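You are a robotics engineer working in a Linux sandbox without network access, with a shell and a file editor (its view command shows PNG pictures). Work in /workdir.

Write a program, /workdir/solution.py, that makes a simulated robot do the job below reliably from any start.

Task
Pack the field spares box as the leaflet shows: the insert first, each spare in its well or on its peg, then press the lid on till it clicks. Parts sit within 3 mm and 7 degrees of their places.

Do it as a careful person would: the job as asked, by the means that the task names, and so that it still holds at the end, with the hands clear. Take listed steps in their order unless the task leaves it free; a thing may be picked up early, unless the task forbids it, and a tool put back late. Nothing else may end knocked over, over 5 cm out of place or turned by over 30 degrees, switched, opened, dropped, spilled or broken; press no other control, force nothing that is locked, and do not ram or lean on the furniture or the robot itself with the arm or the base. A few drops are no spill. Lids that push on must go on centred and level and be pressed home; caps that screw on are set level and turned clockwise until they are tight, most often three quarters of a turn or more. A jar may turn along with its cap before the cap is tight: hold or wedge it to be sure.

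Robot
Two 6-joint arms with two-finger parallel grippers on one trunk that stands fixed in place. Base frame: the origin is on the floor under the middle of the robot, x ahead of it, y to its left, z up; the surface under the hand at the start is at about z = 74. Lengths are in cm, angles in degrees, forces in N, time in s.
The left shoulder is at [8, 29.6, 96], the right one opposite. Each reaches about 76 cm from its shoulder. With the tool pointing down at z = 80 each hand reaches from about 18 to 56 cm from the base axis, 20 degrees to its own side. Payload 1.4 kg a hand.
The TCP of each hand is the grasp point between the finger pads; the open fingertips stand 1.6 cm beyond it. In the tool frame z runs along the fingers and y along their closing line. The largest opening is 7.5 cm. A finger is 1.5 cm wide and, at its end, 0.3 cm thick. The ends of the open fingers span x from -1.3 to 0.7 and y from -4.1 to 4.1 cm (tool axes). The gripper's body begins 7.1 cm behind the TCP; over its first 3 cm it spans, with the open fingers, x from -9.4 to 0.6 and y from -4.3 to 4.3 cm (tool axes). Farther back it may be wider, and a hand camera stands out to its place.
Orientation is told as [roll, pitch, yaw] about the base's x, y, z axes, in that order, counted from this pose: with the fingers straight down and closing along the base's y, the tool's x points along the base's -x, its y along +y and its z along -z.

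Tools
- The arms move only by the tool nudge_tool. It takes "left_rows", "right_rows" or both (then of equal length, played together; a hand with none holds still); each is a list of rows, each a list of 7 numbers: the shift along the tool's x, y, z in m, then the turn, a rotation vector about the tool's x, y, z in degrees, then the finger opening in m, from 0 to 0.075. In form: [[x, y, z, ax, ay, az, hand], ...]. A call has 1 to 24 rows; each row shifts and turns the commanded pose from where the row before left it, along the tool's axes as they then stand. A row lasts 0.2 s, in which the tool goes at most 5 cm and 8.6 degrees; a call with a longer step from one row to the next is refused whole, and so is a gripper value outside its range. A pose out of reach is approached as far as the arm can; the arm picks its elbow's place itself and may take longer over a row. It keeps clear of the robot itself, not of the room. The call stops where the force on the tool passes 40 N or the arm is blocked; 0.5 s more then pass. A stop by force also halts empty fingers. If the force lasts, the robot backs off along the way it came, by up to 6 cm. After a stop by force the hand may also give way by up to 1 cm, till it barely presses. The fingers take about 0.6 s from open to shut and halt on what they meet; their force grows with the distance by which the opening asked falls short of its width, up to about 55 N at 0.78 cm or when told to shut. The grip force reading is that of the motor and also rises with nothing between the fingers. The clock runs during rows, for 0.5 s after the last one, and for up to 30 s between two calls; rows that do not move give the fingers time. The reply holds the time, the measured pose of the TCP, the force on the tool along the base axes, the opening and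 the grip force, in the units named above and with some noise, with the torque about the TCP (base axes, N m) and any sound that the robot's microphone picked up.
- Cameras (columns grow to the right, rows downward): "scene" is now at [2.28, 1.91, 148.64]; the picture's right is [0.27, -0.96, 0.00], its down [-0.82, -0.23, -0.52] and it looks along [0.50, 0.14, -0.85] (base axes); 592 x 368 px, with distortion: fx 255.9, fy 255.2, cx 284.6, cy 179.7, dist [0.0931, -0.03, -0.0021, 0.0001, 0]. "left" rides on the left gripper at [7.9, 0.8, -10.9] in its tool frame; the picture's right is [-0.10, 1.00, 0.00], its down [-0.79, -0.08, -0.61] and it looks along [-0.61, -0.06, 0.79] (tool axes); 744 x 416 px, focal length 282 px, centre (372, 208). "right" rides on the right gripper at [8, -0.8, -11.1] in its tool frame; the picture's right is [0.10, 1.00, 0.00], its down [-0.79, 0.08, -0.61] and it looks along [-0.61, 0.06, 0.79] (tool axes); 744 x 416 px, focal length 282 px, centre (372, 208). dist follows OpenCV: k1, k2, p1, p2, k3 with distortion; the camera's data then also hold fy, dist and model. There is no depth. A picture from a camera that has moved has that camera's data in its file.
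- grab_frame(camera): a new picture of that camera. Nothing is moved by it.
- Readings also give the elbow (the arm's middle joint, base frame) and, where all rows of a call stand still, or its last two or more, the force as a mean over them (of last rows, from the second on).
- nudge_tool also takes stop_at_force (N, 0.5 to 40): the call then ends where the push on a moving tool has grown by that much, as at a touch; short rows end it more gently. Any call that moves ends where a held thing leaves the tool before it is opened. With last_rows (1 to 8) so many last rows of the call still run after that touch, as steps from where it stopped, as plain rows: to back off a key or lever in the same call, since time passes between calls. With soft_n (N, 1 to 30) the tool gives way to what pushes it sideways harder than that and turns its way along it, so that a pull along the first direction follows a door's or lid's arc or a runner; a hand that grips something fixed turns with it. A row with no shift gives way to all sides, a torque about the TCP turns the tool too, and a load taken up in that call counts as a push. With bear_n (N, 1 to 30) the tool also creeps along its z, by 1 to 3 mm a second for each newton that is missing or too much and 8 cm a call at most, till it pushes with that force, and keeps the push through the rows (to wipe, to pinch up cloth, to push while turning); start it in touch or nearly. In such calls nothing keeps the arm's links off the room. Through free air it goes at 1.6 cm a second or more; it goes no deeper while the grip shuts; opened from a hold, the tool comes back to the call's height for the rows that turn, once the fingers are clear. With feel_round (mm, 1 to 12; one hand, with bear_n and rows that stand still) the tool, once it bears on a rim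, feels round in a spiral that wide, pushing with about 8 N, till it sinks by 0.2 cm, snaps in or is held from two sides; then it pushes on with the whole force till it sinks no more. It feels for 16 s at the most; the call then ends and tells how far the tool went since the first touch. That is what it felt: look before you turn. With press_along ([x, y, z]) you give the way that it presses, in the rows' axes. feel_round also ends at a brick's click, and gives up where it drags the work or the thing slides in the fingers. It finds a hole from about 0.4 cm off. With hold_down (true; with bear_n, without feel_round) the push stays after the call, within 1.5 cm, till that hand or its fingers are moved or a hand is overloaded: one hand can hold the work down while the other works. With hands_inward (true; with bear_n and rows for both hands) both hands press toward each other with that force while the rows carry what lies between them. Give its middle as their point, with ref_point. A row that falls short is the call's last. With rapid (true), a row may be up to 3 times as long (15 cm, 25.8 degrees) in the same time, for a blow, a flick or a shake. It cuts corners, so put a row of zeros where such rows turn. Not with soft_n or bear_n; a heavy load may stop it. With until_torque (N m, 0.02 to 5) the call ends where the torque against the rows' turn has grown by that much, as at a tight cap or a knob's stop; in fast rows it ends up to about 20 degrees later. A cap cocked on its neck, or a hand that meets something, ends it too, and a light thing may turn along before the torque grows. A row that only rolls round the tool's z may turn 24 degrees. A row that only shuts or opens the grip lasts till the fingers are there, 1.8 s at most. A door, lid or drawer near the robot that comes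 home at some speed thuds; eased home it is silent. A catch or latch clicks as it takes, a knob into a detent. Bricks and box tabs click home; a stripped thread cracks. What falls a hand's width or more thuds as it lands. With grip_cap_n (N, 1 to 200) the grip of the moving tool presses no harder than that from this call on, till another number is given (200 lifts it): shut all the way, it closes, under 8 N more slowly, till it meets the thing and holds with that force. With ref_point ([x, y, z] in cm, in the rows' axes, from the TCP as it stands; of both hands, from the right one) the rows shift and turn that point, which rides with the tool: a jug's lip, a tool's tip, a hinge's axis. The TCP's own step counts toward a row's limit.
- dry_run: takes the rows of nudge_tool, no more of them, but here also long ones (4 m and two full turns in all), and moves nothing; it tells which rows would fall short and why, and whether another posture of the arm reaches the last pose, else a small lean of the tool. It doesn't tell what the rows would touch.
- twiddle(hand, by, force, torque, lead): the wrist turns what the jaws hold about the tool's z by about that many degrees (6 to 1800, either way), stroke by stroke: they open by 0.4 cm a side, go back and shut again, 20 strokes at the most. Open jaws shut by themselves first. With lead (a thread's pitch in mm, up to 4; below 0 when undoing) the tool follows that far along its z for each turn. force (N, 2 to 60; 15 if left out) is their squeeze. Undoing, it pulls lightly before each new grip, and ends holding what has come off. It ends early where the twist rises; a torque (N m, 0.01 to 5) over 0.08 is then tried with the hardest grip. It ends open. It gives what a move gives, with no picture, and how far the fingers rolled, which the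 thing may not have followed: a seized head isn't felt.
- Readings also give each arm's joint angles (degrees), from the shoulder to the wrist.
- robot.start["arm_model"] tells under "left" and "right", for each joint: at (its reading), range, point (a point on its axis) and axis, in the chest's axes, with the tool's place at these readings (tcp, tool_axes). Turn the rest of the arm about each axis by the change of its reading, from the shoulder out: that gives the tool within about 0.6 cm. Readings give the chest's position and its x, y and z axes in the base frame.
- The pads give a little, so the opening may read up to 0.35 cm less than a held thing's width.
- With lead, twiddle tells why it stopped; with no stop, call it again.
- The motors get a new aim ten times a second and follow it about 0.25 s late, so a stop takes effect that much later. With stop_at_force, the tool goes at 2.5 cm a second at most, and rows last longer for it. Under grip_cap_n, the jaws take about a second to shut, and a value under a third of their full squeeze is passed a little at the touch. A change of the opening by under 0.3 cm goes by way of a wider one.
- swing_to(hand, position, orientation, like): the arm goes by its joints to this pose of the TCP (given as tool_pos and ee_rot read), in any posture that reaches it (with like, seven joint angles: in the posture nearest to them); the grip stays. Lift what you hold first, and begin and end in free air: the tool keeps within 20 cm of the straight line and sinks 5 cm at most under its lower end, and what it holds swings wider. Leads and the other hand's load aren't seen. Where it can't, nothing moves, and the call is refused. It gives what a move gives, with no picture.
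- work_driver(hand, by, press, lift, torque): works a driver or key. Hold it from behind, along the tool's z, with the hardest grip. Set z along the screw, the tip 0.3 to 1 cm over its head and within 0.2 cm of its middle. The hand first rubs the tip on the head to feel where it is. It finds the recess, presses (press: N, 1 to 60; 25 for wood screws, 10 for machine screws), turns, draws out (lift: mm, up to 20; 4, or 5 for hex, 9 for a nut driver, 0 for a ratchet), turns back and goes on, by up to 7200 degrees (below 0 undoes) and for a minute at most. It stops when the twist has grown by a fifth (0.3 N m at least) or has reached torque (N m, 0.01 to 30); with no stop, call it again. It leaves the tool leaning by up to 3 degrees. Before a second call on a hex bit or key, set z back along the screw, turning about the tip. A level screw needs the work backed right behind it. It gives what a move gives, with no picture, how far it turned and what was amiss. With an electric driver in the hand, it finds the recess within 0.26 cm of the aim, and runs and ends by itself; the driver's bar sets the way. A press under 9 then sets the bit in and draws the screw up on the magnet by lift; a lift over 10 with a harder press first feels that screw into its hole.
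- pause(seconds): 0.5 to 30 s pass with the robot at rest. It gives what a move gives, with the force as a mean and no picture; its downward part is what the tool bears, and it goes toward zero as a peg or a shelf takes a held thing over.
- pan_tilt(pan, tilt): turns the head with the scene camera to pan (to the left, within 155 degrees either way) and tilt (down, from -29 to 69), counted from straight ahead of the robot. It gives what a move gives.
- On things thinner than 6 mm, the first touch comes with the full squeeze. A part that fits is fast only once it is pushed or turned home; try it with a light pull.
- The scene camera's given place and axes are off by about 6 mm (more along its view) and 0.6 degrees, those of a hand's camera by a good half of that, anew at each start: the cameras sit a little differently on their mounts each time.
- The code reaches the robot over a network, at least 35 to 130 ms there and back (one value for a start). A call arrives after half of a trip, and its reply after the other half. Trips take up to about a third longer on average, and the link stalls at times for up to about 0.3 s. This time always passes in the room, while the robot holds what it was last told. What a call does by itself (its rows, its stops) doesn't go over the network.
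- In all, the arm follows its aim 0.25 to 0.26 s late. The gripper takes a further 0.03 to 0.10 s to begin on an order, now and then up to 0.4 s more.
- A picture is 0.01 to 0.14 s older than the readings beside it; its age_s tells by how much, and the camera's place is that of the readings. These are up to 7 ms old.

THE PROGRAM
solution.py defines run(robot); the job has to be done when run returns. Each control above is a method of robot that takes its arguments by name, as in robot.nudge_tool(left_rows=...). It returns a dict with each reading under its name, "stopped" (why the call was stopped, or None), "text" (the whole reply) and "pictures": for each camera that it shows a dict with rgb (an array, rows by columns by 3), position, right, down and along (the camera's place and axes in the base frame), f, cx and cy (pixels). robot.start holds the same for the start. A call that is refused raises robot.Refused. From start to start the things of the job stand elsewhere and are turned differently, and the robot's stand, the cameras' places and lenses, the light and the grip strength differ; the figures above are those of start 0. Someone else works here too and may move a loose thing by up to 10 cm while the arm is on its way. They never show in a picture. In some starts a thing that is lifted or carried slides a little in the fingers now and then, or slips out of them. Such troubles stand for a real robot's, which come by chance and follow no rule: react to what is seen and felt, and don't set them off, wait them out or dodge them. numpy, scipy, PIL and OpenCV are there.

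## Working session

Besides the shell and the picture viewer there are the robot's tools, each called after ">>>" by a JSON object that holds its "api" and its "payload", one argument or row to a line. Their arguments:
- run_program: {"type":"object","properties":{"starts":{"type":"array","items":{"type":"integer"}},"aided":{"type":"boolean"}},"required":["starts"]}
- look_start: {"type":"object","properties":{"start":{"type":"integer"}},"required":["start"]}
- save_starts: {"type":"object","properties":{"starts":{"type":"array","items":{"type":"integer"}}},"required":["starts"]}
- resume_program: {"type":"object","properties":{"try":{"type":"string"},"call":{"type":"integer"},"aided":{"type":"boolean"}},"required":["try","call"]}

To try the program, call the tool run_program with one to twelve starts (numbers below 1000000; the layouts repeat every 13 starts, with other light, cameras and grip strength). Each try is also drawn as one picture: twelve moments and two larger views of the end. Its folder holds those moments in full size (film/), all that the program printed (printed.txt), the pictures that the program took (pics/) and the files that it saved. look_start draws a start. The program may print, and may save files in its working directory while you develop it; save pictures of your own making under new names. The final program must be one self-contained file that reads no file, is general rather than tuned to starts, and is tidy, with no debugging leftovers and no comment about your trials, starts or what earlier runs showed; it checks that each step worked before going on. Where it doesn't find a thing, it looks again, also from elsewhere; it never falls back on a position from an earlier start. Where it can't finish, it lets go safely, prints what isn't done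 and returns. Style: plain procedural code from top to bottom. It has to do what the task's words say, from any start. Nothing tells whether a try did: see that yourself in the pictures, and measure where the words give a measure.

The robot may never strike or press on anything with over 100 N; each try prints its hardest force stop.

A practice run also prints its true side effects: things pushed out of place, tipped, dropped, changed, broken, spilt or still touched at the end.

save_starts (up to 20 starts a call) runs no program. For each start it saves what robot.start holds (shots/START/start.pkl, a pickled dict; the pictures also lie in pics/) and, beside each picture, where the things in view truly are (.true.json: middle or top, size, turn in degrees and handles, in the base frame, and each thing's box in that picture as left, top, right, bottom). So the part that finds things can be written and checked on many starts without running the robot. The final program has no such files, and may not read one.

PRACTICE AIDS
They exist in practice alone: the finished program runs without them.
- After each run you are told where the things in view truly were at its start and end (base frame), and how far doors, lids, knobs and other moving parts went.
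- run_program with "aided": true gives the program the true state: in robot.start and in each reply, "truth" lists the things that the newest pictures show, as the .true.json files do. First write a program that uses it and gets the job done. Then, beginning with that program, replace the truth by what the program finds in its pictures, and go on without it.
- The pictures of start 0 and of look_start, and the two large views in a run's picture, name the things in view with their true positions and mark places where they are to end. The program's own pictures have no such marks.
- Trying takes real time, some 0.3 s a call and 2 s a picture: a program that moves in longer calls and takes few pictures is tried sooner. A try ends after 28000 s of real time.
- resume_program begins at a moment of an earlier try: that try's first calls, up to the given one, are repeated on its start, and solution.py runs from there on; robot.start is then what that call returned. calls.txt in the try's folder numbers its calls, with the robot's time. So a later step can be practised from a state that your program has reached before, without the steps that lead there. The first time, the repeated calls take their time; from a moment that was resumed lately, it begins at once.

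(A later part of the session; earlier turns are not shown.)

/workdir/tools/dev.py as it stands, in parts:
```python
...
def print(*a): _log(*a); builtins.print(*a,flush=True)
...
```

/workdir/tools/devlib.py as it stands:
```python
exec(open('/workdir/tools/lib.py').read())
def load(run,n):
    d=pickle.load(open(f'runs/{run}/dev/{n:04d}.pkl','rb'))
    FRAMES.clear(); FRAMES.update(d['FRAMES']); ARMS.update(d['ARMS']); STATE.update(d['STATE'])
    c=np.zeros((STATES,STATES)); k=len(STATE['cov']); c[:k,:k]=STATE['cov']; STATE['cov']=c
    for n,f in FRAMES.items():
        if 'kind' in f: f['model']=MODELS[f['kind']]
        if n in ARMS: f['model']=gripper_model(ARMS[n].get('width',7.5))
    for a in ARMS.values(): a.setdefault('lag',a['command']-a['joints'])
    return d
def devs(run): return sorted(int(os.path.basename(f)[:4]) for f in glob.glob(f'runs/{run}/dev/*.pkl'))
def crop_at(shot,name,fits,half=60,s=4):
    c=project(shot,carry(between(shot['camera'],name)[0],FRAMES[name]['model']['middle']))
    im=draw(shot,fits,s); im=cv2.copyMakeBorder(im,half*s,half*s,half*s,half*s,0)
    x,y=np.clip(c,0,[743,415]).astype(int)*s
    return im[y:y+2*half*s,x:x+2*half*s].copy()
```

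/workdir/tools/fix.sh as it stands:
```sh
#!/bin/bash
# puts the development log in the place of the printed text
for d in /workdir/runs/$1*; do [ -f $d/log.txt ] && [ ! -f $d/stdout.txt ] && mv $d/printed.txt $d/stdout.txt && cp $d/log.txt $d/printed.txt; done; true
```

>>> {"api": "run_program", "payload": {
  "starts": [103,110,112,113,114,115,116,117,118,119],
  "aided": true
}}

```text
start 103: the program ran to its end; ended at 977 s after 837 calls; force stops 0; side effects: none; picture: runs/037_start103/film.png
truly, at the start (base frame, cm): field spares box middle [54.4, 26.1, 76.9], turned -89.0 degrees; moulded insert middle [50.4, 51.1, 76.4], turned -90.0 degrees; starter cord reel middle [67.2, 13.0, 75.5], turned 113.0 degrees; fuel filter middle [42.6, 27.5, 75.8], turned -111.0 degrees; fuel filter middle [42.4, 33.9, 75.8], turned -152.0 degrees; mixing oil shot middle [51.0, -1.6, 76.4], turned 178.0 degrees; gear grease pot middle [58.6, 5.7, 76.0], turned -126.0 degrees; fuel primer middle [45.2, 4.6, 75.9], turned 176.0 degrees; rim sprocket middle [70.8, -4.1, 74.6], turned 147.0 degrees; long cover nut middle [41.8, 1.0, 74.8], turned -82.0 degrees; long cover nut middle [36.7, 16.5, 74.8], turned 177.0 degrees; spares box lid middle [64.3, 51.1, 75.7], turned -90.0 degrees; lid tray middle [57.4, 51.1, 74.6], turned -90.0 degrees; picking tray middle [54.5, -2.5, 74.6], turned -90.0 degrees
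truly, at the end (base frame, cm): field spares box middle [54.4, 26.3, 76.9], turned -89.0 degrees; spares box lid middle [54.4, 26.3, 80.6], turned -89.0 degrees; lid tray middle [57.4, 51.1, 74.6], turned -90.0 degrees
The lid has clicked home.

start 110: the program ran to its end; ended at 1073 s after 937 calls; force stops 0; side effects: none; picture: runs/037_start110/film.png
truly, at the start (base frame, cm): field spares box middle [58.3, 22.2, 76.9], turned 1.0 degrees; moulded insert middle [50.0, 51.9, 76.4], turned -91.0 degrees; starter cord reel middle [45.5, -20.5, 75.5], turned -110.0 degrees; fuel filter middle [59.7, 32.5, 75.8], turned -84.0 degrees; fuel filter middle [41.7, 23.3, 75.8], turned 16.0 degrees; mixing oil shot middle [38.4, 19.0, 76.0], turned -96.0 degrees; gear grease pot middle [35.2, -7.6, 75.6], turned 92.0 degrees; fuel primer middle [50.4, 11.0, 75.5], turned 97.0 degrees; rim sprocket middle [39.1, 0.9, 74.6], turned -163.0 degrees; long cover nut middle [44.9, 18.6, 74.8], turned -33.0 degrees; long cover nut middle [42.3, 11.9, 74.8], turned 82.0 degrees; spares box lid middle [63.9, 51.6, 75.7], turned -91.0 degrees; picking tray middle [54.5, -2.5, 74.6], turned -90.0 degrees; lid tray middle [57.0, 51.8, 74.6], turned -91.0 degrees
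truly, at the end (base frame, cm): field spares box middle [58.0, 22.2, 76.9], turned 1.0 degrees; spares box lid middle [58.0, 22.2, 80.6], turned -179.0 degrees; lid tray middle [57.0, 51.8, 74.6], turned -91.0 degrees; orange t-shirt middle [53.1, 72.4, 77.6], its own corners (two of the hem, then the upper outer ends) [[45.3, 77.0, 74.6], [62.2, 77.7, 74.7], [58.3, 73.7, 74.6], [50.5, 71.8, 74.5]], the middle of its top edge [61.9, 69.0, 75.7], 18% lying open
The lid has clicked home.

start 112: the program ran to its end; ended at 1131 s after 845 calls; force stops 0; side effects: none; picture: runs/037_start112/film.png
truly, at the start (base frame, cm): field spares box middle [53.0, 9.2, 76.9], turned -88.0 degrees; moulded insert middle [49.5, 35.0, 76.4], turned -88.0 degrees; starter cord reel middle [67.8, -33.1, 75.5], turned -19.0 degrees; fuel filter middle [64.7, 17.8, 75.8], turned 59.0 degrees; fuel filter middle [35.5, -25.0, 75.8], turned -133.0 degrees; mixing oil shot middle [46.6, -20.6, 76.4], turned 56.0 degrees; gear grease pot middle [66.9, 0.9, 75.6], turned -45.0 degrees; fuel primer middle [37.8, 6.6, 75.5], turned -70.0 degrees; rim sprocket middle [38.7, -15.8, 74.6], turned 56.0 degrees; long cover nut middle [40.1, -7.2, 74.8], turned 75.0 degrees; long cover nut middle [41.6, -3.3, 74.8], turned 15.0 degrees; spares box lid middle [63.4, 35.4, 75.7], turned -88.0 degrees; lid tray middle [56.5, 35.2, 74.6], turned -88.0 degrees; picking tray middle [54.5, -17.5, 74.6], turned -90.0 degrees
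truly, at the end (base frame, cm): field spares box middle [52.9, 9.2, 76.9], turned -88.0 degrees; spares box lid middle [52.9, 9.2, 80.6], turned -88.0 degrees; orange t-shirt middle [53.1, 57.4, 77.6], its own corners (two of the hem, then the upper outer ends) [[45.3, 62.0, 74.6], [62.2, 62.7, 74.7], [58.3, 58.7, 74.6], [50.5, 56.8, 74.5]], the middle of its top edge [62.0, 53.9, 75.7], 18% lying open; red hand towel middle [23.4, 80.7, 76.2], its own corners [[29.5, 93.9, 74.7], [19.3, 94.0, 74.7], [18.4, 67.8, 74.7], [29.3, 67.8, 74.7]], 36% lying open; cloth basket middle [28.5, 80.8, 76.0], turned -180.0 degrees; yellow duster middle [33.3, 80.8, 75.4], its own corners [[38.9, 92.6, 74.5], [28.2, 92.6, 76.0], [27.0, 69.5, 76.0], [38.4, 69.3, 74.5]], 38% lying open; t-shirt basket middle [53.0, 66.2, 77.0], turned 180.0 degrees; lid tray middle [56.5, 35.2, 74.6], turned -88.0 degrees; green t-shirt middle [52.0, 72.9, 78.1], its own corners (two of the hem, then the upper outer ends) [[62.2, 72.9, 74.6], [49.0, 74.6, 74.6], [49.5, 67.3, 74.5], [55.6, 74.8, 76.4]], the middle of its top edge [59.5, 72.2, 76.3], 16% lying open
Setback with the oil: it is not where it was
The lid has clicked home.

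start 113: the program ran to its end; ended at 1344 s after 928 calls; force stops 0; side effects: none; picture: runs/037_start113/film.png
truly, at the start (base frame, cm): field spares box middle [50.0, 14.4, 76.9], turned 4.0 degrees; moulded insert middle [50.1, 42.9, 76.4], turned -94.0 degrees; starter cord reel middle [54.7, 0.3, 75.9], turned 130.0 degrees; fuel filter middle [51.9, 25.4, 75.8], turned 87.0 degrees; fuel filter middle [69.8, -21.7, 75.8], turned -59.0 degrees; mixing oil shot middle [69.6, -2.8, 76.0], turned -20.0 degrees; gear grease pot middle [49.0, -8.5, 76.0], turned 32.0 degrees; fuel primer middle [46.3, -23.4, 75.1], turned -139.0 degrees; rim sprocket middle [24.4, -13.2, 74.6], turned -35.0 degrees; long cover nut middle [37.6, 4.1, 74.8], turned -93.0 degrees; long cover nut middle [71.6, -8.0, 74.8], turned 110.0 degrees; spares box lid middle [64.0, 42.0, 75.7], turned -94.0 degrees; lid tray middle [57.1, 42.5, 74.6], turned -94.0 degrees
truly, at the end (base frame, cm): field spares box middle [50.1, 14.4, 76.9], turned 4.0 degrees; moulded insert middle [50.1, 14.4, 76.4], turned 4.0 degrees; starter cord reel middle [42.9, 16.6, 76.2], turned 105.0 degrees; fuel filter middle [42.4, 10.5, 76.5], turned 98.0 degrees; fuel filter middle [45.7, 10.7, 76.5], turned 113.0 degrees; mixing oil shot middle [48.1, 17.8, 76.7], turned 4.0 degrees; gear grease pot middle [57.1, 17.6, 76.3], turned 103.0 degrees; fuel primer middle [49.9, 10.8, 76.2], turned -120.0 degrees; rim sprocket middle [24.4, -13.2, 74.6], turned -35.0 degrees; long cover nut middle [58.1, 11.5, 76.7], turned -131.0 degrees; long cover nut middle [54.3, 11.2, 76.7], turned 169.0 degrees; spares box lid middle [64.0, 42.0, 75.7], turned -94.0 degrees; orange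 t-shirt middle [53.1, 67.4, 77.6], its own corners (two of the hem, then the upper outer ends) [[45.3, 72.0, 74.6], [62.2, 72.7, 74.7], [58.3, 68.7, 74.6], [50.5, 66.8, 74.5]], the middle of its top edge [62.0, 63.9, 75.7], 18% lying open; lid tray middle [57.1, 42.5, 74.6], turned -94.0 degrees
Setback with the filter 2: it did not stay where it was put
Setback with the sprocket: no hand can get at it
Setback with the sprocket: no hand can get at it
Setback with the sprocket: no hand can get at it
Setback with the sprocket: no hand can get at it
Setback with the sprocket: no hand can get at it
Setback with the sprocket: no hand can get at it
Setback with the sprocket: no hand can get at it
Setback with the sprocket: no hand can get at it
Not packed: sprocket, lid
The lid is not pressed home.

start 114: the program ran to its end; ended at 1290 s after 1065 calls; force stops 0; side effects: none; picture: runs/037_start114/film.png
truly, at the start (base frame, cm): field spares box middle [38.2, 10.2, 76.9], turned 176.0 degrees; moulded insert middle [50.7, 35.8, 76.4], turned -90.0 degrees; starter cord reel middle [51.2, -3.5, 75.5], turned -175.0 degrees; fuel filter middle [40.6, -7.3, 75.8], turned -149.0 degrees; fuel filter middle [64.2, 9.1, 75.8], turned -131.0 degrees; mixing oil shot middle [52.1, -34.7, 76.0], turned 62.0 degrees; gear grease pot middle [55.0, -18.7, 76.0], turned -157.0 degrees; fuel primer middle [42.1, -32.4, 75.5], turned -125.0 degrees; rim sprocket middle [61.9, 4.0, 74.6], turned -12.0 degrees; long cover nut middle [56.0, 18.3, 74.8], turned 165.0 degrees; long cover nut middle [57.6, 9.6, 74.8], turned 170.0 degrees; spares box lid middle [64.6, 35.9, 75.7], turned -90.0 degrees; picking tray middle [54.5, -17.5, 74.6], turned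 -90.0 degrees; lid tray middle [57.7, 35.9, 74.6], turned -90.0 degrees
truly, at the end (base frame, cm): field spares box middle [39.2, 10.0, 76.9], turned 176.0 degrees; spares box lid middle [39.2, 10.0, 80.6], turned 176.0 degrees; red hand towel middle [23.4, 80.7, 76.2], its own corners [[29.5, 93.9, 74.7], [19.3, 94.0, 74.7], [18.4, 67.8, 74.7], [29.3, 67.8, 74.7]], 36% lying open; orange t-shirt middle [53.1, 57.4, 77.6], its own corners (two of the hem, then the upper outer ends) [[45.3, 62.0, 74.6], [62.2, 62.7, 74.7], [58.3, 58.7, 74.6], [50.5, 56.8, 74.5]], the middle of its top edge [62.0, 53.9, 75.7], 18% lying open; cloth basket middle [28.5, 80.8, 76.0], turned -180.0 degrees; yellow duster middle [33.3, 80.8, 75.4], its own corners [[38.9, 92.6, 74.5], [28.2, 92.6, 76.0], [27.0, 69.5, 76.0], [38.4, 69.3, 74.5]], 38% lying open; t-shirt basket middle [53.0, 66.2, 77.0], turned 180.0 degrees; green t-shirt middle [52.0, 72.9, 78.1], its own corners (two of the hem, then the upper outer ends) [[62.2, 72.9, 74.6], [49.0, 74.6, 74.6], [49.5, 67.3, 74.5], [55.6, 74.8, 76.4]], the middle of its top edge [59.5, 72.2, 76.3], 16% lying open; lid tray middle [57.7, 35.9, 74.6], turned -90.0 degrees
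Setback with the primer: it is not where it was
Setback with the filter 2: stopped in row 5 (right hand): the held thing left the tool; the commanded pose is now the measured one
The lid has clicked home.

start 115: the program ran to its end; ended at 1312 s after 1035 calls; force stops 0; side effects: none; picture: runs/037_start115/film.png
truly, at the start (base frame, cm): field spares box middle [40.7, 14.0, 76.9], turned 102.0 degrees; moulded insert middle [50.2, 39.7, 76.4], turned -86.0 degrees; starter cord reel middle [48.5, -28.1, 75.5], turned -76.0 degrees; fuel filter middle [69.6, 2.8, 75.8], turned -65.0 degrees; fuel filter middle [58.1, 16.8, 75.8], turned 54.0 degrees; mixing oil shot middle [59.3, 6.5, 76.0], turned -39.0 degrees; gear grease pot middle [52.9, -13.1, 76.0], turned 104.0 degrees; fuel primer middle [71.5, -14.1, 75.5], turned -51.0 degrees; rim sprocket middle [51.7, -7.4, 75.0], turned -70.0 degrees; long cover nut middle [38.8, -21.2, 74.8], turned -25.0 degrees; long cover nut middle [39.6, -14.5, 74.8], turned -164.0 degrees; spares box lid middle [64.1, 40.6, 75.7], turned -86.0 degrees; picking tray middle [54.5, -12.5, 74.6], turned -90.0 degrees; orange t-shirt middle [53.1, 62.4, 77.6], its own corners (two of the hem, then the upper outer ends) [[45.3, 67.0, 74.6], [62.2, 67.7, 74.7], [58.3, 63.7, 74.6], [50.5, 61.8, 74.5]], the middle of its top edge [62.0, 58.9, 75.7], 18% lying open; lid tray middle [57.2, 40.2, 74.6], turned -86.0 degrees; t-shirt basket middle [53.0, 71.2, 77.0], turned 180.0 degrees
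truly, at the end (base frame, cm): field spares box middle [40.9, 13.6, 76.9], turned 101.0 degrees; spares box lid middle [40.9, 13.6, 80.6], turned -79.0 degrees; orange t-shirt middle [53.1, 62.4, 77.6], its own corners (two of the hem, then the upper outer ends) [[45.3, 67.0, 74.6], [62.2, 67.7, 74.7], [58.3, 63.7, 74.6], [50.5, 61.8, 74.5]], the middle of its top edge [62.0, 58.9, 75.7], 18% lying open; lid tray middle [57.2, 40.2, 74.6], turned -86.0 degrees; t-shirt basket middle [53.0, 71.2, 77.0], turned 180.0 degrees; cloth basket middle [28.5, 85.8, 76.0], turned -180.0 degrees
The lid has clicked home.

start 116: the program ran to its end; ended at 1311 s after 817 calls; force stops 0; side effects: spares nut0 on the floor; picture: runs/037_start116/film.png
truly, at the start (base frame, cm): field spares box middle [54.4, 26.1, 76.9], turned -89.0 degrees; moulded insert middle [50.4, 51.1, 76.4], turned -90.0 degrees; starter cord reel middle [67.2, 12.9, 75.5], turned 113.0 degrees; fuel filter middle [42.6, 27.5, 75.8], turned -111.0 degrees; fuel filter middle [42.5, 33.9, 75.8], turned -152.0 degrees; mixing oil shot middle [51.0, -1.6, 76.4], turned 178.0 degrees; gear grease pot middle [58.6, 5.7, 76.0], turned -126.0 degrees; fuel primer middle [45.2, 4.6, 75.9], turned 176.0 degrees; rim sprocket middle [70.8, -4.1, 74.6], turned 147.0 degrees; long cover nut middle [41.8, 1.0, 74.8], turned -82.0 degrees; long cover nut middle [36.7, 16.5, 74.8], turned 177.0 degrees; spares box lid middle [64.3, 51.1, 75.7], turned -90.0 degrees; lid tray middle [57.4, 51.1, 74.6], turned -90.0 degrees; picking tray middle [54.5, -2.5, 74.6], turned -90.0 degrees
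truly, at the end (base frame, cm): field spares box middle [54.3, 26.1, 76.9], turned -88.0 degrees; moulded insert middle [54.2, 26.0, 76.4], turned -88.0 degrees; starter cord reel middle [56.7, 33.0, 76.2], turned -176.0 degrees; fuel filter middle [50.6, 33.9, 76.5], turned -157.0 degrees; fuel filter middle [50.6, 30.4, 76.5], turned -171.0 degrees; mixing oil shot middle [57.6, 27.8, 76.7], turned -150.0 degrees; gear grease pot middle [57.3, 18.9, 76.3], turned -154.0 degrees; fuel primer middle [50.6, 26.3, 76.2], turned -148.0 degrees; rim sprocket middle [70.8, -4.1, 74.6], turned 147.0 degrees; long cover nut middle [50.9, 21.9, 76.7], turned -178.0 degrees; spares box lid middle [64.3, 51.1, 75.7], turned -90.0 degrees; lid tray middle [57.4, 51.1, 74.6], turned -90.0 degrees; orange t-shirt middle [53.1, 72.4, 77.6], its own corners (two of the hem, then the upper outer ends) [[45.3, 77.0, 74.6], [62.2, 77.7, 74.7], [58.3, 73.7, 74.6], [50.5, 71.8, 74.5]], the middle of its top edge [62.0, 68.9, 75.7], 18% lying open
Setback with the insert: stopped in row 3 (left hand): the held thing left the tool; the commanded pose is now the measured one
Setback with the nut 1: stopped in row 5 (left hand): the held thing left the tool; the commanded pose is now the measured one
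Setback with the nut 2: it is not in the fingers as it should be
Setback with the nut 2: it is not in the fingers as it should be
Setback with the nut 2: it is not in the fingers as it should be
Setback with the nut 2: stopped in row 16 (left hand): the held thing left the tool; the commanded pose is now the measured one
Setback with the nut 2: no hand can get at it
Setback with the nut 2: no hand can get at it
Setback with the nut 2: no hand can get at it
Setback with the nut 2: no hand can get at it
Not packed: nut 2, sprocket, lid
The lid is not pressed home.

start 117: the program ran to its end; ended at 1174 s after 929 calls; force stops 0; side effects: none; picture: runs/037_start117/film.png
truly, at the start (base frame, cm): field spares box middle [53.0, 17.5, 76.9], turned 85.0 degrees; moulded insert middle [50.7, 45.7, 76.4], turned -88.0 degrees; starter cord reel middle [67.6, 21.1, 75.5], turned 146.0 degrees; fuel filter middle [38.3, 19.8, 75.8], turned -47.0 degrees; fuel filter middle [51.6, -12.8, 76.2], turned -25.0 degrees; mixing oil shot middle [57.6, -5.8, 76.4], turned -89.0 degrees; gear grease pot middle [69.7, -3.6, 75.6], turned -95.0 degrees; fuel primer middle [42.4, -17.7, 75.5], turned 64.0 degrees; rim sprocket middle [40.5, -9.6, 74.6], turned 123.0 degrees; long cover nut middle [39.8, 10.8, 74.8], turned 114.0 degrees; long cover nut middle [42.6, -22.0, 74.8], turned -168.0 degrees; spares box lid middle [64.5, 46.0, 75.7], turned -88.0 degrees; lid tray middle [57.6, 45.9, 74.6], turned -88.0 degrees
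truly, at the end (base frame, cm): field spares box middle [52.6, 17.3, 76.9], turned 85.0 degrees; spares box lid middle [52.6, 17.3, 80.6], turned -95.0 degrees; orange t-shirt middle [53.1, 67.4, 77.6], its own corners (two of the hem, then the upper outer ends) [[45.3, 72.0, 74.6], [62.2, 72.7, 74.7], [58.3, 68.7, 74.6], [50.5, 66.8, 74.5]], the middle of its top edge [61.9, 64.0, 75.7], 18% lying open; lid tray middle [57.6, 45.9, 74.6], turned -88.0 degrees
Setback with the sprocket: it is not where it was
The lid has clicked home.

start 118: the program ran to its end; ended at 1369 s after 1106 calls; force stops 0; side effects: none; picture: runs/037_start118/film.png
truly, at the start (base frame, cm): field spares box middle [54.1, 15.2, 76.9], turned 177.0 degrees; moulded insert middle [51.0, 44.5, 76.4], turned -90.0 degrees; starter cord reel middle [45.6, 26.3, 75.5], turned 80.0 degrees; fuel filter middle [38.9, 26.3, 75.8], turned 1.0 degrees; fuel filter middle [41.9, -15.3, 75.8], turned -98.0 degrees; mixing oil shot middle [53.3, -23.3, 76.0], turned -173.0 degrees; gear grease pot middle [62.9, -10.3, 76.0], turned 8.0 degrees; fuel primer middle [54.1, -9.2, 75.9], turned -64.0 degrees; rim sprocket middle [40.6, 1.8, 74.6], turned 12.0 degrees; long cover nut middle [33.6, -5.4, 74.8], turned 55.0 degrees; long cover nut middle [70.6, 2.7, 74.8], turned -105.0 degrees; spares box lid middle [64.9, 44.5, 75.7], turned -90.0 degrees; picking tray middle [54.5, -7.5, 74.6], turned -90.0 degrees
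truly, at the end (base frame, cm): field spares box middle [54.1, 15.2, 76.9], turned 177.0 degrees; spares box lid middle [54.1, 15.2, 80.6], turned 177.0 degrees; orange t-shirt middle [53.1, 67.4, 77.6], its own corners (two of the hem, then the upper outer ends) [[45.3, 72.0, 74.6], [62.2, 72.7, 74.7], [58.3, 68.7, 74.6], [50.5, 66.8, 74.5]], the middle of its top edge [61.9, 64.0, 75.7], 18% lying open; lid tray middle [58.0, 44.5, 74.6], turned -90.0 degrees
Setback with the insert: it is not in the fingers as it should be
The lid has clicked home.

start 119: the program ran to its end; ended at 1251 s after 993 calls; force stops 0; side effects: none; picture: runs/037_start119/film.png
truly, at the start (base frame, cm): field spares box middle [52.3, 19.5, 76.9], turned -94.0 degrees; moulded insert middle [49.4, 44.8, 76.4], turned -86.0 degrees; fuel filter middle [38.3, 17.8, 75.8], turned -135.0 degrees; fuel filter middle [42.2, 18.8, 75.8], turned -38.0 degrees; mixing oil shot middle [43.7, -22.5, 76.0], turned -19.0 degrees; gear grease pot middle [39.0, -10.1, 75.6], turned -13.0 degrees; fuel primer middle [41.7, 24.8, 75.5], turned -148.0 degrees; rim sprocket middle [68.7, 9.6, 74.6], turned -173.0 degrees; long cover nut middle [55.3, -20.1, 74.8], turned 83.0 degrees; long cover nut middle [69.8, -11.8, 74.8], turned -168.0 degrees; spares box lid middle [63.3, 45.7, 75.7], turned -86.0 degrees; picking tray middle [54.5, -7.5, 74.6], turned -90.0 degrees
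truly, at the end (base frame, cm): field spares box middle [52.4, 19.6, 76.9], turned -95.0 degrees; spares box lid middle [52.4, 19.6, 80.6], turned -95.0 degrees; lid tray middle [56.4, 45.3, 74.6], turned -86.0 degrees; orange t-shirt middle [53.1, 67.4, 77.6], its own corners (two of the hem, then the upper outer ends) [[45.3, 72.0, 74.6], [62.2, 72.7, 74.7], [58.3, 68.7, 74.6], [50.5, 66.8, 74.5]], the middle of its top edge [62.0, 63.9, 75.7], 18% lying open
Setback with the oil: stopped in row 10 (right hand): the held thing left the tool; the commanded pose is now the measured one
The lid has clicked home.
```

```bash
cd /workdir; tools/fix.sh 037; for s in 103 110 112 113 114 115 116 117 118 119; do echo $s $(grep -h CONTENTS runs/037_start$s/log.txt | cut -c1-330); done; echo; grep -n "FOUND\|=====\|etback\|TEXT" runs/037_start113/log.txt | cut -c1-200; python3 - <<'E'
import pickle
L=pickle.load(open('/workdir/tools/layouts.pkl','rb'))
print([(t['name'],t['centre']) for t in L[9]])
E
```

```text
103 [739 868s] CONTENTS box z74.0 t0, insert z74.4 t0, reel 1.8mm z0.3 t0, filter 0.9mm z0.3 t0, filter 0.6mm z0.3 t0, oil 0.7mm z0.3 t0, pot 0.9mm z0.3 t0, primer 1.0mm z0.3 t0, sprocket 0.7mm z1.5 t0, nut 0.6mm z1.5 t0, nut 0.5mm z1.5 t0, lid z74.4 t0
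110 [778 894s] CONTENTS box z74.0 t0, insert z74.4 t0, reel 0.6mm z0.3 t0, filter 1.3mm z0.3 t0, filter 0.7mm z0.3 t0, oil 1.4mm z0.3 t0, pot 0.9mm z0.3 t0, primer 0.6mm z0.3 t0, sprocket 1.5mm z1.5 t0, nut 0.8mm z1.5 t0, nut 0.7mm z1.5 t0, lid z74.4 t0 [826 955s] CONTENTS box z74.0 t0, insert z74.4 t0, reel 0.6mm z0.3 t0, filter 1.3mm z0.3 t0, filter 0.7mm z0.3 t0, oil 1.4mm z0.3 t0, pot 0.9mm z0.3 t0, primer 0.6mm z0.3 t0, sprocket 1.5mm z1.5 t0, nut 0.8mm z1.5 t0, nut 0.7mm z1.5 t0, lid z74.0 t0
112 [758 1034s] CONTENTS box z74.0 t0, insert z74.4 t0, reel 0.6mm z0.3 t0, filter 0.3mm z0.3 t0, filter 0.5mm z0.3 t0, oil 1.3mm z0.3 t0, pot 1.1mm z0.3 t0, primer 0.8mm z0.3 t0, sprocket 0.2mm z1.5 t0, nut 0.6mm z1.5 t0, nut 0.3mm z1.5 t0, lid z74.4 t0
113
114 [977 1193s] CONTENTS box z74.0 t0, insert z74.4 t0, reel 1.2mm z0.3 t0, filter 0.9mm z0.3 t0, filter 0.8mm z0.3 t0, oil 0.9mm z0.3 t0, pot 0.8mm z0.3 t0, primer 0.6mm z0.3 t0, sprocket 0.3mm z1.5 t0, nut 0.6mm z1.5 t0, nut 0.9mm z1.5 t0, lid z74.4 t0
115 [941 1205s] CONTENTS box z74.0 t0, insert z74.4 t0, reel 0.4mm z0.3 t0, filter 0.7mm z0.3 t0, filter 0.4mm z0.3 t0, oil 0.2mm z0.3 t0, pot 1.0mm z0.3 t0, primer 1.5mm z0.3 t0, sprocket 0.3mm z1.5 t0, nut 1.5mm z1.5 t0, nut 0.5mm z1.5 t0, lid z74.4 t0
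116
117 [841 1080s] CONTENTS box z74.0 t0, insert z74.4 t0, reel 1.5mm z0.3 t0, filter 0.9mm z0.3 t0, filter 1.0mm z0.3 t0, oil 1.2mm z0.3 t0, pot 1.4mm z0.3 t0, primer 0.5mm z0.3 t0, sprocket 1.0mm z1.5 t0, nut 0.7mm z1.5 t0, nut 1.4mm z1.5 t0, lid z74.4 t0
118 [1014 1270s] CONTENTS box z74.0 t0, insert z74.4 t0, reel 0.8mm z0.3 t0, filter 0.5mm z0.3 t0, filter 0.8mm z0.3 t0, oil 0.2mm z0.3 t0, pot 0.7mm z0.3 t0, primer 0.9mm z0.3 t0, sprocket 0.5mm z1.5 t0, nut 0.2mm z1.5 t0, nut 0.1mm z1.5 t0, lid z74.4 t0
119 [894 1143s] CONTENTS box z74.0 t0, insert z74.4 t0, reel 0.5mm z0.3 t0, filter 1.2mm z0.3 t0, filter 0.7mm z0.3 t0, oil 1.1mm z0.3 t0, pot 0.9mm z0.3 t0, primer 0.5mm z0.3 t0, sprocket 1.2mm z1.5 t0, nut 0.4mm z1.5 t0, nut 0.4mm z1.5 t0, lid z74.4 t0

2:[8 12s] FOUND insert 1.19 true [50.1, 42.9] z74.4 yaw-94.0 tilt0 | est [50.04 41.42 74.4 ] yaw-94.0 tilt0.0
3:[8 12s] FOUND box 1.28 true [50.0, 14.4] z74.0 yaw4.0 tilt0 | est [49.83 13.1  74.  ] yaw3.4 tilt0.0
4:[8 12s] FOUND lid 1.20 true [64.0, 42.0] z74.4 yaw-94.0 tilt0 | est [64.31 40.85 74.39] yaw86.1 tilt0.0
5:[8 12s] FOUND picking tray 1.04 est [54.29 -8.34 74.  ] yaw-89.8 tilt0.0
7:[12 31s] FOUND pot 1.23 true [49.0, -8.5] z74.4 yaw32.0 tilt0 | est [49.69 -9.32 74.39] yaw1.0 tilt0.0
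9:[15 42s] FOUND reel 1.31 true [54.7, 0.3] z74.4 yaw130.0 tilt0 | est [55.23 -0.5  74.41] yaw0.4 tilt0.0
10:[15 42s] FOUND nut 1 1.23 true [71.6, -8.0] z74.0 yaw110.0 tilt0 | est [72.04 -8.84 74.  ] yaw50.4 tilt0.0
11:[15 42s] FOUND oil 1.13 true [69.6, -2.8] z74.0 yaw-20.0 tilt0 | est [70.02 -3.7  73.99] yaw4.7 tilt0.0
13:[20 59s] FOUND filter 1 1.12 true [51.9, 25.4] z74.0 yaw87.0 tilt0 | est [52.44 24.95 74.01] yaw2.0 tilt0.0
18:[32 136s] FOUND sprocket 1.19 true [24.4, -13.2] z74.0 yaw-35.0 tilt0 | est [83.12 42.2  75.65] yaw15.6 tilt98.4
21:[38 202s] FOUND nut 2 1.35 true [37.6, 4.1] z74.0 yaw-93.0 tilt0 | est [38.06  3.76 73.99] yaw26.6 tilt0.0
22:[38 202s] FOUND primer 1.17 true [46.3, -23.4] z73.6 yaw-139.0 tilt97 | est [ 46.69 -22.34  75.09] yaw5.5 tilt92.6
28:[57 306s] FOUND filter 2 1.17 true [69.8, -21.7] z74.0 yaw-59.0 tilt0 | est [ 70.25 -22.06  74.  ] yaw-0.2 tilt0.0
30:[57 306s] ===== insert left 8 90 cost 2.6 open 5.6 [50.71 42.66 74.39] -> box [50.57 14.1  74.45]
62:[110 374s] ===== pot left 36 0 cost 6.1 open 5.8 [49.47 -8.8  74.39] -> insert [57.83 17.25 74.76]
97:[172 436s] ===== oil right 55 0 cost 8.4 open 4.8 [70.1  -3.13 73.97] -> None [33. 10. 74.]
119:[252 526s] ===== oil left 8 0 cost 0.5 open 4.8 [33.38 10.55 74.  ] -> insert [48.91 17.41 74.8 ]
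153:[309 592s] ===== reel left 36 0 cost 8.3 open 6.4 [55.25  0.02 74.39] -> None [28. -5. 74.]
173:[349 638s] ===== reel left 0 0 cost 4.5 open 6.4 [28.42 -5.63 73.99] -> insert [43.53 16.4  74.72]
203:[403 692s] ===== primer right 55 0 cost 7.3 open 4.3 [ 46.7  -22.18  75.17] -> None [33. -5. 74.]
219:[453 755s] ===== primer left 24 0 cost 2.1 open 4.3 [32.98 -4.64 74.  ] -> insert [50.45 10.62 75.26]
246:[509 820s] ===== filter 1 left 8 0 cost 1.6 open 3.7 [52.5 25.2 74. ] -> insert [42.89 10.36 74.72]
277:[566 880s] ===== filter 2 right 57 0 cost 6.9 open 3.7 [ 70.3  -22.08  74.01] -> None [28. -0. 74.]
297:[614 940s] ===== filter 2 left 8 0 cost 1.7 open 3.7 [28.59  0.81 73.98] -> insert [46.26 10.5  74.71]
328:Setback with the filter 2: it did not stay where it was put
332:[695 1053s] ===== nut 1 right 53 0 cost 22.7 open 4.0 [72.19 -8.36 74.  ] -> None [38. -5. 74.]
350:[748 1122s] ===== nut 1 left 24 0 cost 3.2 open 4.0 [38.48 -4.75 74.  ] -> insert [54.73 11.08 75.9 ]
383:[811 1194s] ===== nut 2 left 30 0 cost 4.4 open 4.0 [38.15  3.79 73.98] -> insert [58.58 11.28 75.92]
412:Setback with the sprocket: no hand can get at it
414:Setback with the sprocket: no hand can get at it
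416:Setback with the sprocket: no hand can get at it
418:Setback with the sprocket: no hand can get at it
420:Setback with the sprocket: no hand can get at it
422:Setback with the sprocket: no hand can get at it
424:Setback with the sprocket: no hand can get at it
426:Setback with the sprocket: no hand can get at it
[('field spares box', [50.0, 14.4, 76.9]), ('moulded insert', [50.1, 42.9, 76.4]), ('starter cord reel', [54.7, 0.3, 75.9]), ('fuel filter', [51.9, 25.5, 75.8]), ('fuel filter', [69.8, -21.7, 75.8]), ('mixing oil shot', [69.6, -2.8, 76.0]), ('gear grease pot', [49.0, -8.5, 76.0]), ('fuel primer', [46.3, -23.4, 75.1]), ('rim sprocket', [24.4, -13.2, 74.6]), ('long cover nut', [37.6, 4.1, 74.8]), ('long cover nut', [71.6, -8.0, 74.8]), ('spares box lid', [64.0, 42.1, 75.7]), ('lid tray', [57.1, 42.5, 74.6]), ('orange t-shirt', [53.1, 67.4, 77.6])]
```

```bash
cd /workdir; grep -n "FOUND\|=====\|etback\|TEXT" runs/037_start116/log.txt | cut -c1-260
```

```text
2:[8 12s] FOUND insert 1.29 true [50.4, 51.1] z74.4 yaw-90.0 tilt0 | est [50.27 51.7  74.4 ] yaw-90.0 tilt0.0
3:[8 12s] FOUND box 1.21 true [54.4, 26.1] z74.0 yaw-89.0 tilt0 | est [54.37 26.54 74.  ] yaw91.5 tilt0.0
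4:[8 12s] FOUND lid 1.20 true [64.3, 51.1] z74.4 yaw-90.0 tilt0 | est [64.32 51.55 74.4 ] yaw90.1 tilt0.0
5:[8 12s] FOUND picking tray 1.18 est [54.6  -1.92 74.01] yaw-90.1 tilt0.0
7:[12 34s] FOUND pot 1.38 true [58.6, 5.7] z74.4 yaw-126.0 tilt0 | est [58.46  5.63 74.39] yaw-2.7 tilt0.0
8:[12 34s] FOUND nut 1 1.33 true [36.7, 16.5] z74.0 yaw177.0 tilt0 | est [36.79 16.8  74.  ] yaw-4.0 tilt0.0
9:[12 34s] FOUND nut 2 1.25 true [41.8, 1.0] z74.0 yaw-82.0 tilt0 | est [41.74  1.2  74.  ] yaw35.9 tilt0.0
10:[12 34s] FOUND oil 1.20 true [51.0, -1.6] z74.4 yaw178.0 tilt0 | est [50.89 -1.55 74.39] yaw1.5 tilt0.0
11:[12 34s] FOUND filter 1 1.13 true [42.6, 27.5] z74.0 yaw-111.0 tilt0 | est [42.76 27.74 74.  ] yaw2.4 tilt0.0
13:[15 47s] FOUND sprocket 1.38 true [70.8, -4.1] z74.0 yaw147.0 tilt0 | est [70.86 -4.11 74.  ] yaw-4.5 tilt0.0
14:[15 47s] FOUND reel 1.33 true [67.2, 12.9] z74.0 yaw113.0 tilt0 | est [67.38 12.97 74.  ] yaw-0.3 tilt0.0
15:[15 47s] FOUND primer 1.27 true [45.2, 4.6] z74.4 yaw176.0 tilt0 | est [45.29  4.8  74.41] yaw-3.4 tilt0.0
18:[23 68s] FOUND filter 2 1.34 true [42.5, 33.9] z74.0 yaw-152.0 tilt0 | est [43.28 34.27 74.  ] yaw1.2 tilt0.0
20:[23 68s] ===== insert left 16 90 cost 1.7 open 5.6 [51.38 51.36 74.39] -> box [55.18 26.39 74.4 ]
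26:[45 95s] TEXT stopped in row 3 (left hand): the held thing left the tool; the commanded pose is now the measured one ['stopped in row 3 (left hand): the held thing left the tool; the commanded pose is now the measured one']
27:Setback with the insert: stopped in row 3 (left hand): the held thing left the tool; the commanded pose is now the measured one
30:[59 113s] FOUND insert 1.30 true [50.1, 51.1] z74.4 yaw-90.0 tilt0 | est [50.65 51.32 74.4 ] yaw-89.6 tilt0.0
31:[59 113s] ===== insert left 24 90 cost 1.8 open 5.6 [50.65 51.32 74.4 ] -> box [54.91 26.35 74.4 ]
60:[119 182s] ===== pot left 36 0 cost 6.2 open 5.8 [59.37  5.73 74.42] -> insert [58.12 19.15 74.83]
96:[201 261s] ===== oil left 30 0 cost 3.2 open 4.8 [51.68 -1.57 74.4 ] -> insert [58.45 28.11 74.73]
127:[253 315s] ===== reel left 47 0 cost 10.9 open 6.4 [68.04 13.05 73.96] -> insert [57.39 33.34 74.73]
163:[336 395s] ===== primer left 16 0 cost 0.9 open 4.3 [45.87  4.78 74.45] -> insert [51.42 26.64 75.21]
189:[404 465s] ===== filter 1 left 0 0 cost 5.2 open 3.7 [43.28 27.75 74.  ] -> insert [51.24 34.17 74.7 ]
225:[479 542s] ===== filter 2 left 8 0 cost 2.7 open 3.7 [43.1  34.17 74.01] -> insert [51.36 30.77 74.7 ]
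257:[539 606s] ===== nut 1 left 8 0 cost 2.5 open 4.0 [37.35 16.72 74.02] -> insert [51.55 22.17 75.92]
263:[552 623s] TEXT stopped in row 5 (left hand): the held thing left the tool; the commanded pose is now the measured one ['stopped in row 5 (left hand): the held thing left the tool; the commanded pose is now the measured one']
264:Setback with the nut 1: stopped in row 5 (left hand): the held thing left the tool; the commanded pose is now the measured one
267:[567 654s] FOUND nut 1 1.34 true [37.4, 16.2] z74.0 yaw176.0 tilt0 | est [37.98 16.43 74.01] yaw-3.6 tilt0.0
268:[567 654s] ===== nut 1 left 16 0 cost 2.6 open 4.0 [37.98 16.43 74.01] -> insert [51.55 22.14 75.92]
297:[623 712s] ===== nut 2 left 30 0 cost 8.5 open 4.0 [42.44  1.16 74.  ] -> insert [51.63 18.33 75.94]
308:Setback with the nut 2: it is not in the fingers as it should be
312:Setback with the nut 2: it is not in the fingers as it should be
316:Setback with the nut 2: it is not in the fingers as it should be
318:[683 818s] TEXT stopped in row 16 (left hand): the held thing left the tool; the commanded pose is now the measured one ['heard: thud, thud, thud, thud', 'stopped in row 16 (left hand): the held thing left the tool; the commanded pose is now the measured o
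319:[684 827s] TEXT None ['heard: thud']
320:Setback with the nut 2: stopped in row 16 (left hand): the held thing left the tool; the commanded pose is now the measured one
343:[764 1145s] FOUND lid 1.21 true [64.3, 51.1] z74.4 yaw-90.0 tilt0 | est [65.06 51.45 74.4 ] yaw90.3 tilt0.0
347:[773 1186s] FOUND sprocket 1.18 true [70.8, -4.1] z74.0 yaw147.0 tilt0 | est [13.77 53.71 75.65] yaw90.0 tilt87.4
354:[791 1260s] FOUND nut 2 1.16 true [50.9, 21.9] z75.9 yaw-178.0 tilt0 | est [71.58 17.7  74.85] yaw0.7 tilt96.7
355:Setback with the nut 2: no hand can get at it
357:Setback with the nut 2: no hand can get at it
359:Setback with the nut 2: no hand can get at it
361:Setback with the nut 2: no hand can get at it
```

```bash
cd /workdir; sed -n 297,362p runs/037_start116/log.txt | cut -c1-240; cat tools/ov.py; python3 tools/ov.py 037_start116,641 037_start116,644 2>&1 | tail -3; ls runs/037_start116/dev | awk -F. '$1>=625 && $1<=700' | tr '\n' ' '
```

```text
[623 712s] ===== nut 2 left 30 0 cost 8.5 open 4.0 [42.44  1.16 74.  ] -> insert [51.63 18.33 75.94]
[626 718s] look left lef:80/0 box:109/3 ins:89/6 oil:88/1 spr:88/2 nut:79/1
[631 724s] look left lef:80/0 box:99/1 spr:79/0 nut:89/3
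[633 726s] look left lef:70/0 box:99/3 spr:79/1 nut:89/0
[637 730s] grasp [-1.03 -0.74  0.63 -0.04 -0.55  0.07] true [41.8, 1.0] z74.0 yaw-82.0 tilt0 | est [42.44  1.16 74.  ] yaw37.9 tilt0.0
[638 732s] gripped 1.72 1.8 20.7
[641 735s] look left box:109/1 ins:99/9 oil:89/0 spr:98/2 nut:99/4
[641 735s] lifted [-0.67  0.61  0.05 -0.63 -0.33  1.77] true [41.9, 0.8] z83.0 yaw-81.0 tilt0 | est [42.55  0.96 83.05] yaw39.4 tilt1.5
[641 735s] CHECKPOINT held
[645 745s] look left box:99/7 pot:99/14 spr:109/4 nut:89/1 nut?!:19/1
[646 745s] look left box:99/5 pot:99/1 spr:109/0 nut:89/0 nut?!:19/1
Setback with the nut 2: it is not in the fingers as it should be
[654 757s] look scene box:89/2 lid:97/7 ins:69/2 ree:89/0 pot:78/0 oil:58/0 fil:56/0 spr:87/2 nut:69/0 nut:59/0
[658 772s] look left spr:88/3 nut?!:26/1
[659 772s] look left spr:88/0 nut?!:25/1
Setback with the nut 2: it is not in the fingers as it should be
[668 788s] look scene box:89/2 lid:97/6 ins:69/2 ree:89/0 pot:78/0 oil:58/0 fil:46/0 spr:77/2 nut:69/0 nut:69/1
[672 803s] look left spr:88/1 nut?!:26/1
[673 803s] look left spr:88/1 nut?!:26/0
Setback with the nut 2: it is not in the fingers as it should be
[682 818s] look scene box:89/2 lid:97/6 ins:69/2 ree:89/0 pot:78/0 oil:58/0 fil:55/0 spr:87/2 nut:79/0 nut:69/1
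[683 818s] TEXT stopped in row 16 (left hand): the held thing left the tool; the commanded pose is now the measured one ['heard: thud, thud, thud, thud', 'stopped in row 16 (left hand): the held thing left the tool; the commanded pose is no
[684 827s] TEXT None ['heard: thud']
Setback with the nut 2: stopped in row 16 (left hand): the held thing left the tool; the commanded pose is now the measured one
[694 839s] look scene box:89/2 lid:97/7 ins:69/2 ree:89/0 pot:78/0 oil:58/0 fil:45/0 spr:77/2 nut:69/0
[697 846s] look left lef:80/0 box:98/3 lid:108/6 pot:99/2 spr:99/0
[700 855s] look left lef:80/0 box:99/5 lid:109/6 ins:89/2 pot:99/1 spr:99/0
[703 868s] look left lef:80/0 box:99/1 lid:98/6 pot:89/2 spr:99/0
[706 878s] look left lef:80/0 box:99/1 ins:89/5 ree:88/2 pot:99/1 oil:89/0
[709 890s] look left lef:80/0 box:89/1 ins:89/2 ree:89/0 pot:99/0 oil:79/0
[712 900s] look left lef:80/0 box:96/1 lid:99/1 pot:88/1 oil:79/0
[715 912s] look left lef:90/0 box:109/3 lid:109/1 ins:89/1 ree:99/0 oil:89/0 fil:88/0 fil:99/0 spr:109/1 nut:89/0
[718 927s] look left lef:80/0 box:109/3 lid:99/23 ins:89/3 ree:99/1 pot:99/1 oil:89/0 spr?!:99/47
[721 942s] look left lef:90/0 spr:98/2
[724 956s] look left lef:90/0 box:99/3 ins:89/3 pot:97/2 oil:89/2 spr:99/9 nut:89/6
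[727 969s] look left lef:90/0 box:77/2 pot:98/1
[734 992s] look right rig:80/1 box:99/2
[737 1007s] look right rig:90/1 box:99/1 lid:89/5 ree:86/4 spr:99/1
[740 1025s] look right rig:80/0 spr:98/1
[743 1041s] look right rig:80/0 spr:109/2
[746 1055s] look right rig:80/0 box:99/3 lid:98/9 ins:79/11 ree:99/1 oil:89/0 spr:99/0 nut:79/2
[749 1072s] look right rig:90/0 box:80/1 spr:99/2
[752 1088s] look right rig:80/0 box:99/1 lid:98/2 ins:79/7 ree:99/2 oil:79/0 spr:99/0 nut:89/1
[757 1113s] look left lef:80/0 box:89/2 lid:99/19 ins:89/5 ree:99/1 pot:99/5 oil:89/0 nut:79/1
[760 1130s] look left lef:80/0 box:98/2 lid:109/5 ree:79/5
[764 1145s] look scene box:79/3 ins:69/0 ree:89/0 pot:88/0 oil:68/0 fil:56/0 nut:79/0
[764 1145s] FOUND lid 1.21 true [64.3, 51.1] z74.4 yaw-90.0 tilt0 | est [65.06 51.45 74.4 ] yaw90.3 tilt0.0
[767 1152s] look left lef:80/0 box:97/1 lid:109/10 pot:99/3
[770 1167s] look left lef:90/0 box:99/4 lid:109/2 ins:89/2 pot:99/7
[773 1186s] look left lef:80/0 box:99/0 lid:108/3 pot:98/1
[773 1186s] FOUND sprocket 1.18 true [70.8, -4.1] z74.0 yaw147.0 tilt0 | est [13.77 53.71 75.65] yaw90.0 tilt87.4
[776 1200s] look left lef:80/0 box:99/0 ins:99/4 ree:99/0 pot:99/4 oil:79/0
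[779 1212s] look left lef:80/0 box:99/1 ins:89/3 ree:99/0 pot:98/0 oil:79/0
[782 1221s] look left lef:80/0 box:95/2 lid:109/0 pot:89/0
[785 1233s] look left lef:80/0 box:109/3 lid:109/0 ins:89/0 ree:99/0 oil:89/0 fil:89/0 fil:99/0 nut:89/0
[788 1247s] look left lef:80/0 box:109/3 lid:109/2 ins:89/4 pot:99/1 oil:89/0
[791 1260s] look left lef:90/0
[791 1260s] FOUND nut 2 1.16 true [50.9, 21.9] z75.9 yaw-178.0 tilt0 | est [71.58 17.7  74.85] yaw0.7 tilt96.7
Setback with the nut 2: no hand can get at it
[801 1287s] look scene box:89/2 lid:97/4 ins:69/0 ree:89/0 pot:78/0 oil:68/0 fil:56/0 spr?!:00/0 nut:79/0 nut:59/0
Setback with the nut 2: no hand can get at it
[809 1299s] look scene box:89/2 lid:97/5 ins:69/0 ree:89/0 pot:78/0 oil:68/0 fil:56/0 spr?!:00/0 nut:79/0 nut:69/0
Setback with the nut 2: no hand can get at it
[817 1311s] look scene box:79/3 lid:97/3 ins:69/1 ree:89/0 pot:78/0 oil:68/0 fil:56/0 spr?!:00/0 nut:79/0 nut:69/0
Setback with the nut 2: no hand can get at it
Not packed: nut 2, sprocket, lid
# ov.py run,n ... : overlays in a 2-column sheet
exec(open('/workdir/tools/devlib.py').read())
ims=[]; S=float(os.environ.get('S',1.25))
for a in sys.argv[1:]:
    run,n=a.split(','); d=load(run,int(n)); shot=digest(d['camera'],d['picture'])
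    im=draw(shot,{k:f for k,f in shot['fits'].items() if not k.endswith('tray')},2)
    im=cv2.resize(im,(int(744*S),int(416*S)),interpolation=cv2.INTER_AREA); cv2.putText(im,a,(5,18),0,.55,(0,255,255),1); ims.append(im)
    print(a,' '.join(f"{k}:{shot['status'].get(k,'-')[0]} e{f['edge_match']:.2f} c{f['colour_match']:.1f} s{f['surprise']:.0f} d{f['distinct']} sh{f['share']:.2f};" for k,f in shot['fits'].items() if f and not k.endswith('tray')))
if len(ims)%2: ims.append(ims[0]*0)
cv2.imwrite('view/a.png',np.vstack([np.hstack(ims[i:i+2]) for i in range(0,len(ims),2)]))
                          ~~~~^^^^^^^^^^^^
  File "<string>", line 3, in load
FileNotFoundError: [Errno 2] No such file or directory: 'runs/037_start116/dev/0644.pkl'
0626.pkl 0631.pkl 0633.pkl 0641.pkl 0645.pkl 0646.pkl 0654.pkl 0658.pkl 0659.pkl 0668.pkl 0672.pkl 0673.pkl 0682.pkl 0694.pkl 0697.pkl 0700.pkl 
```

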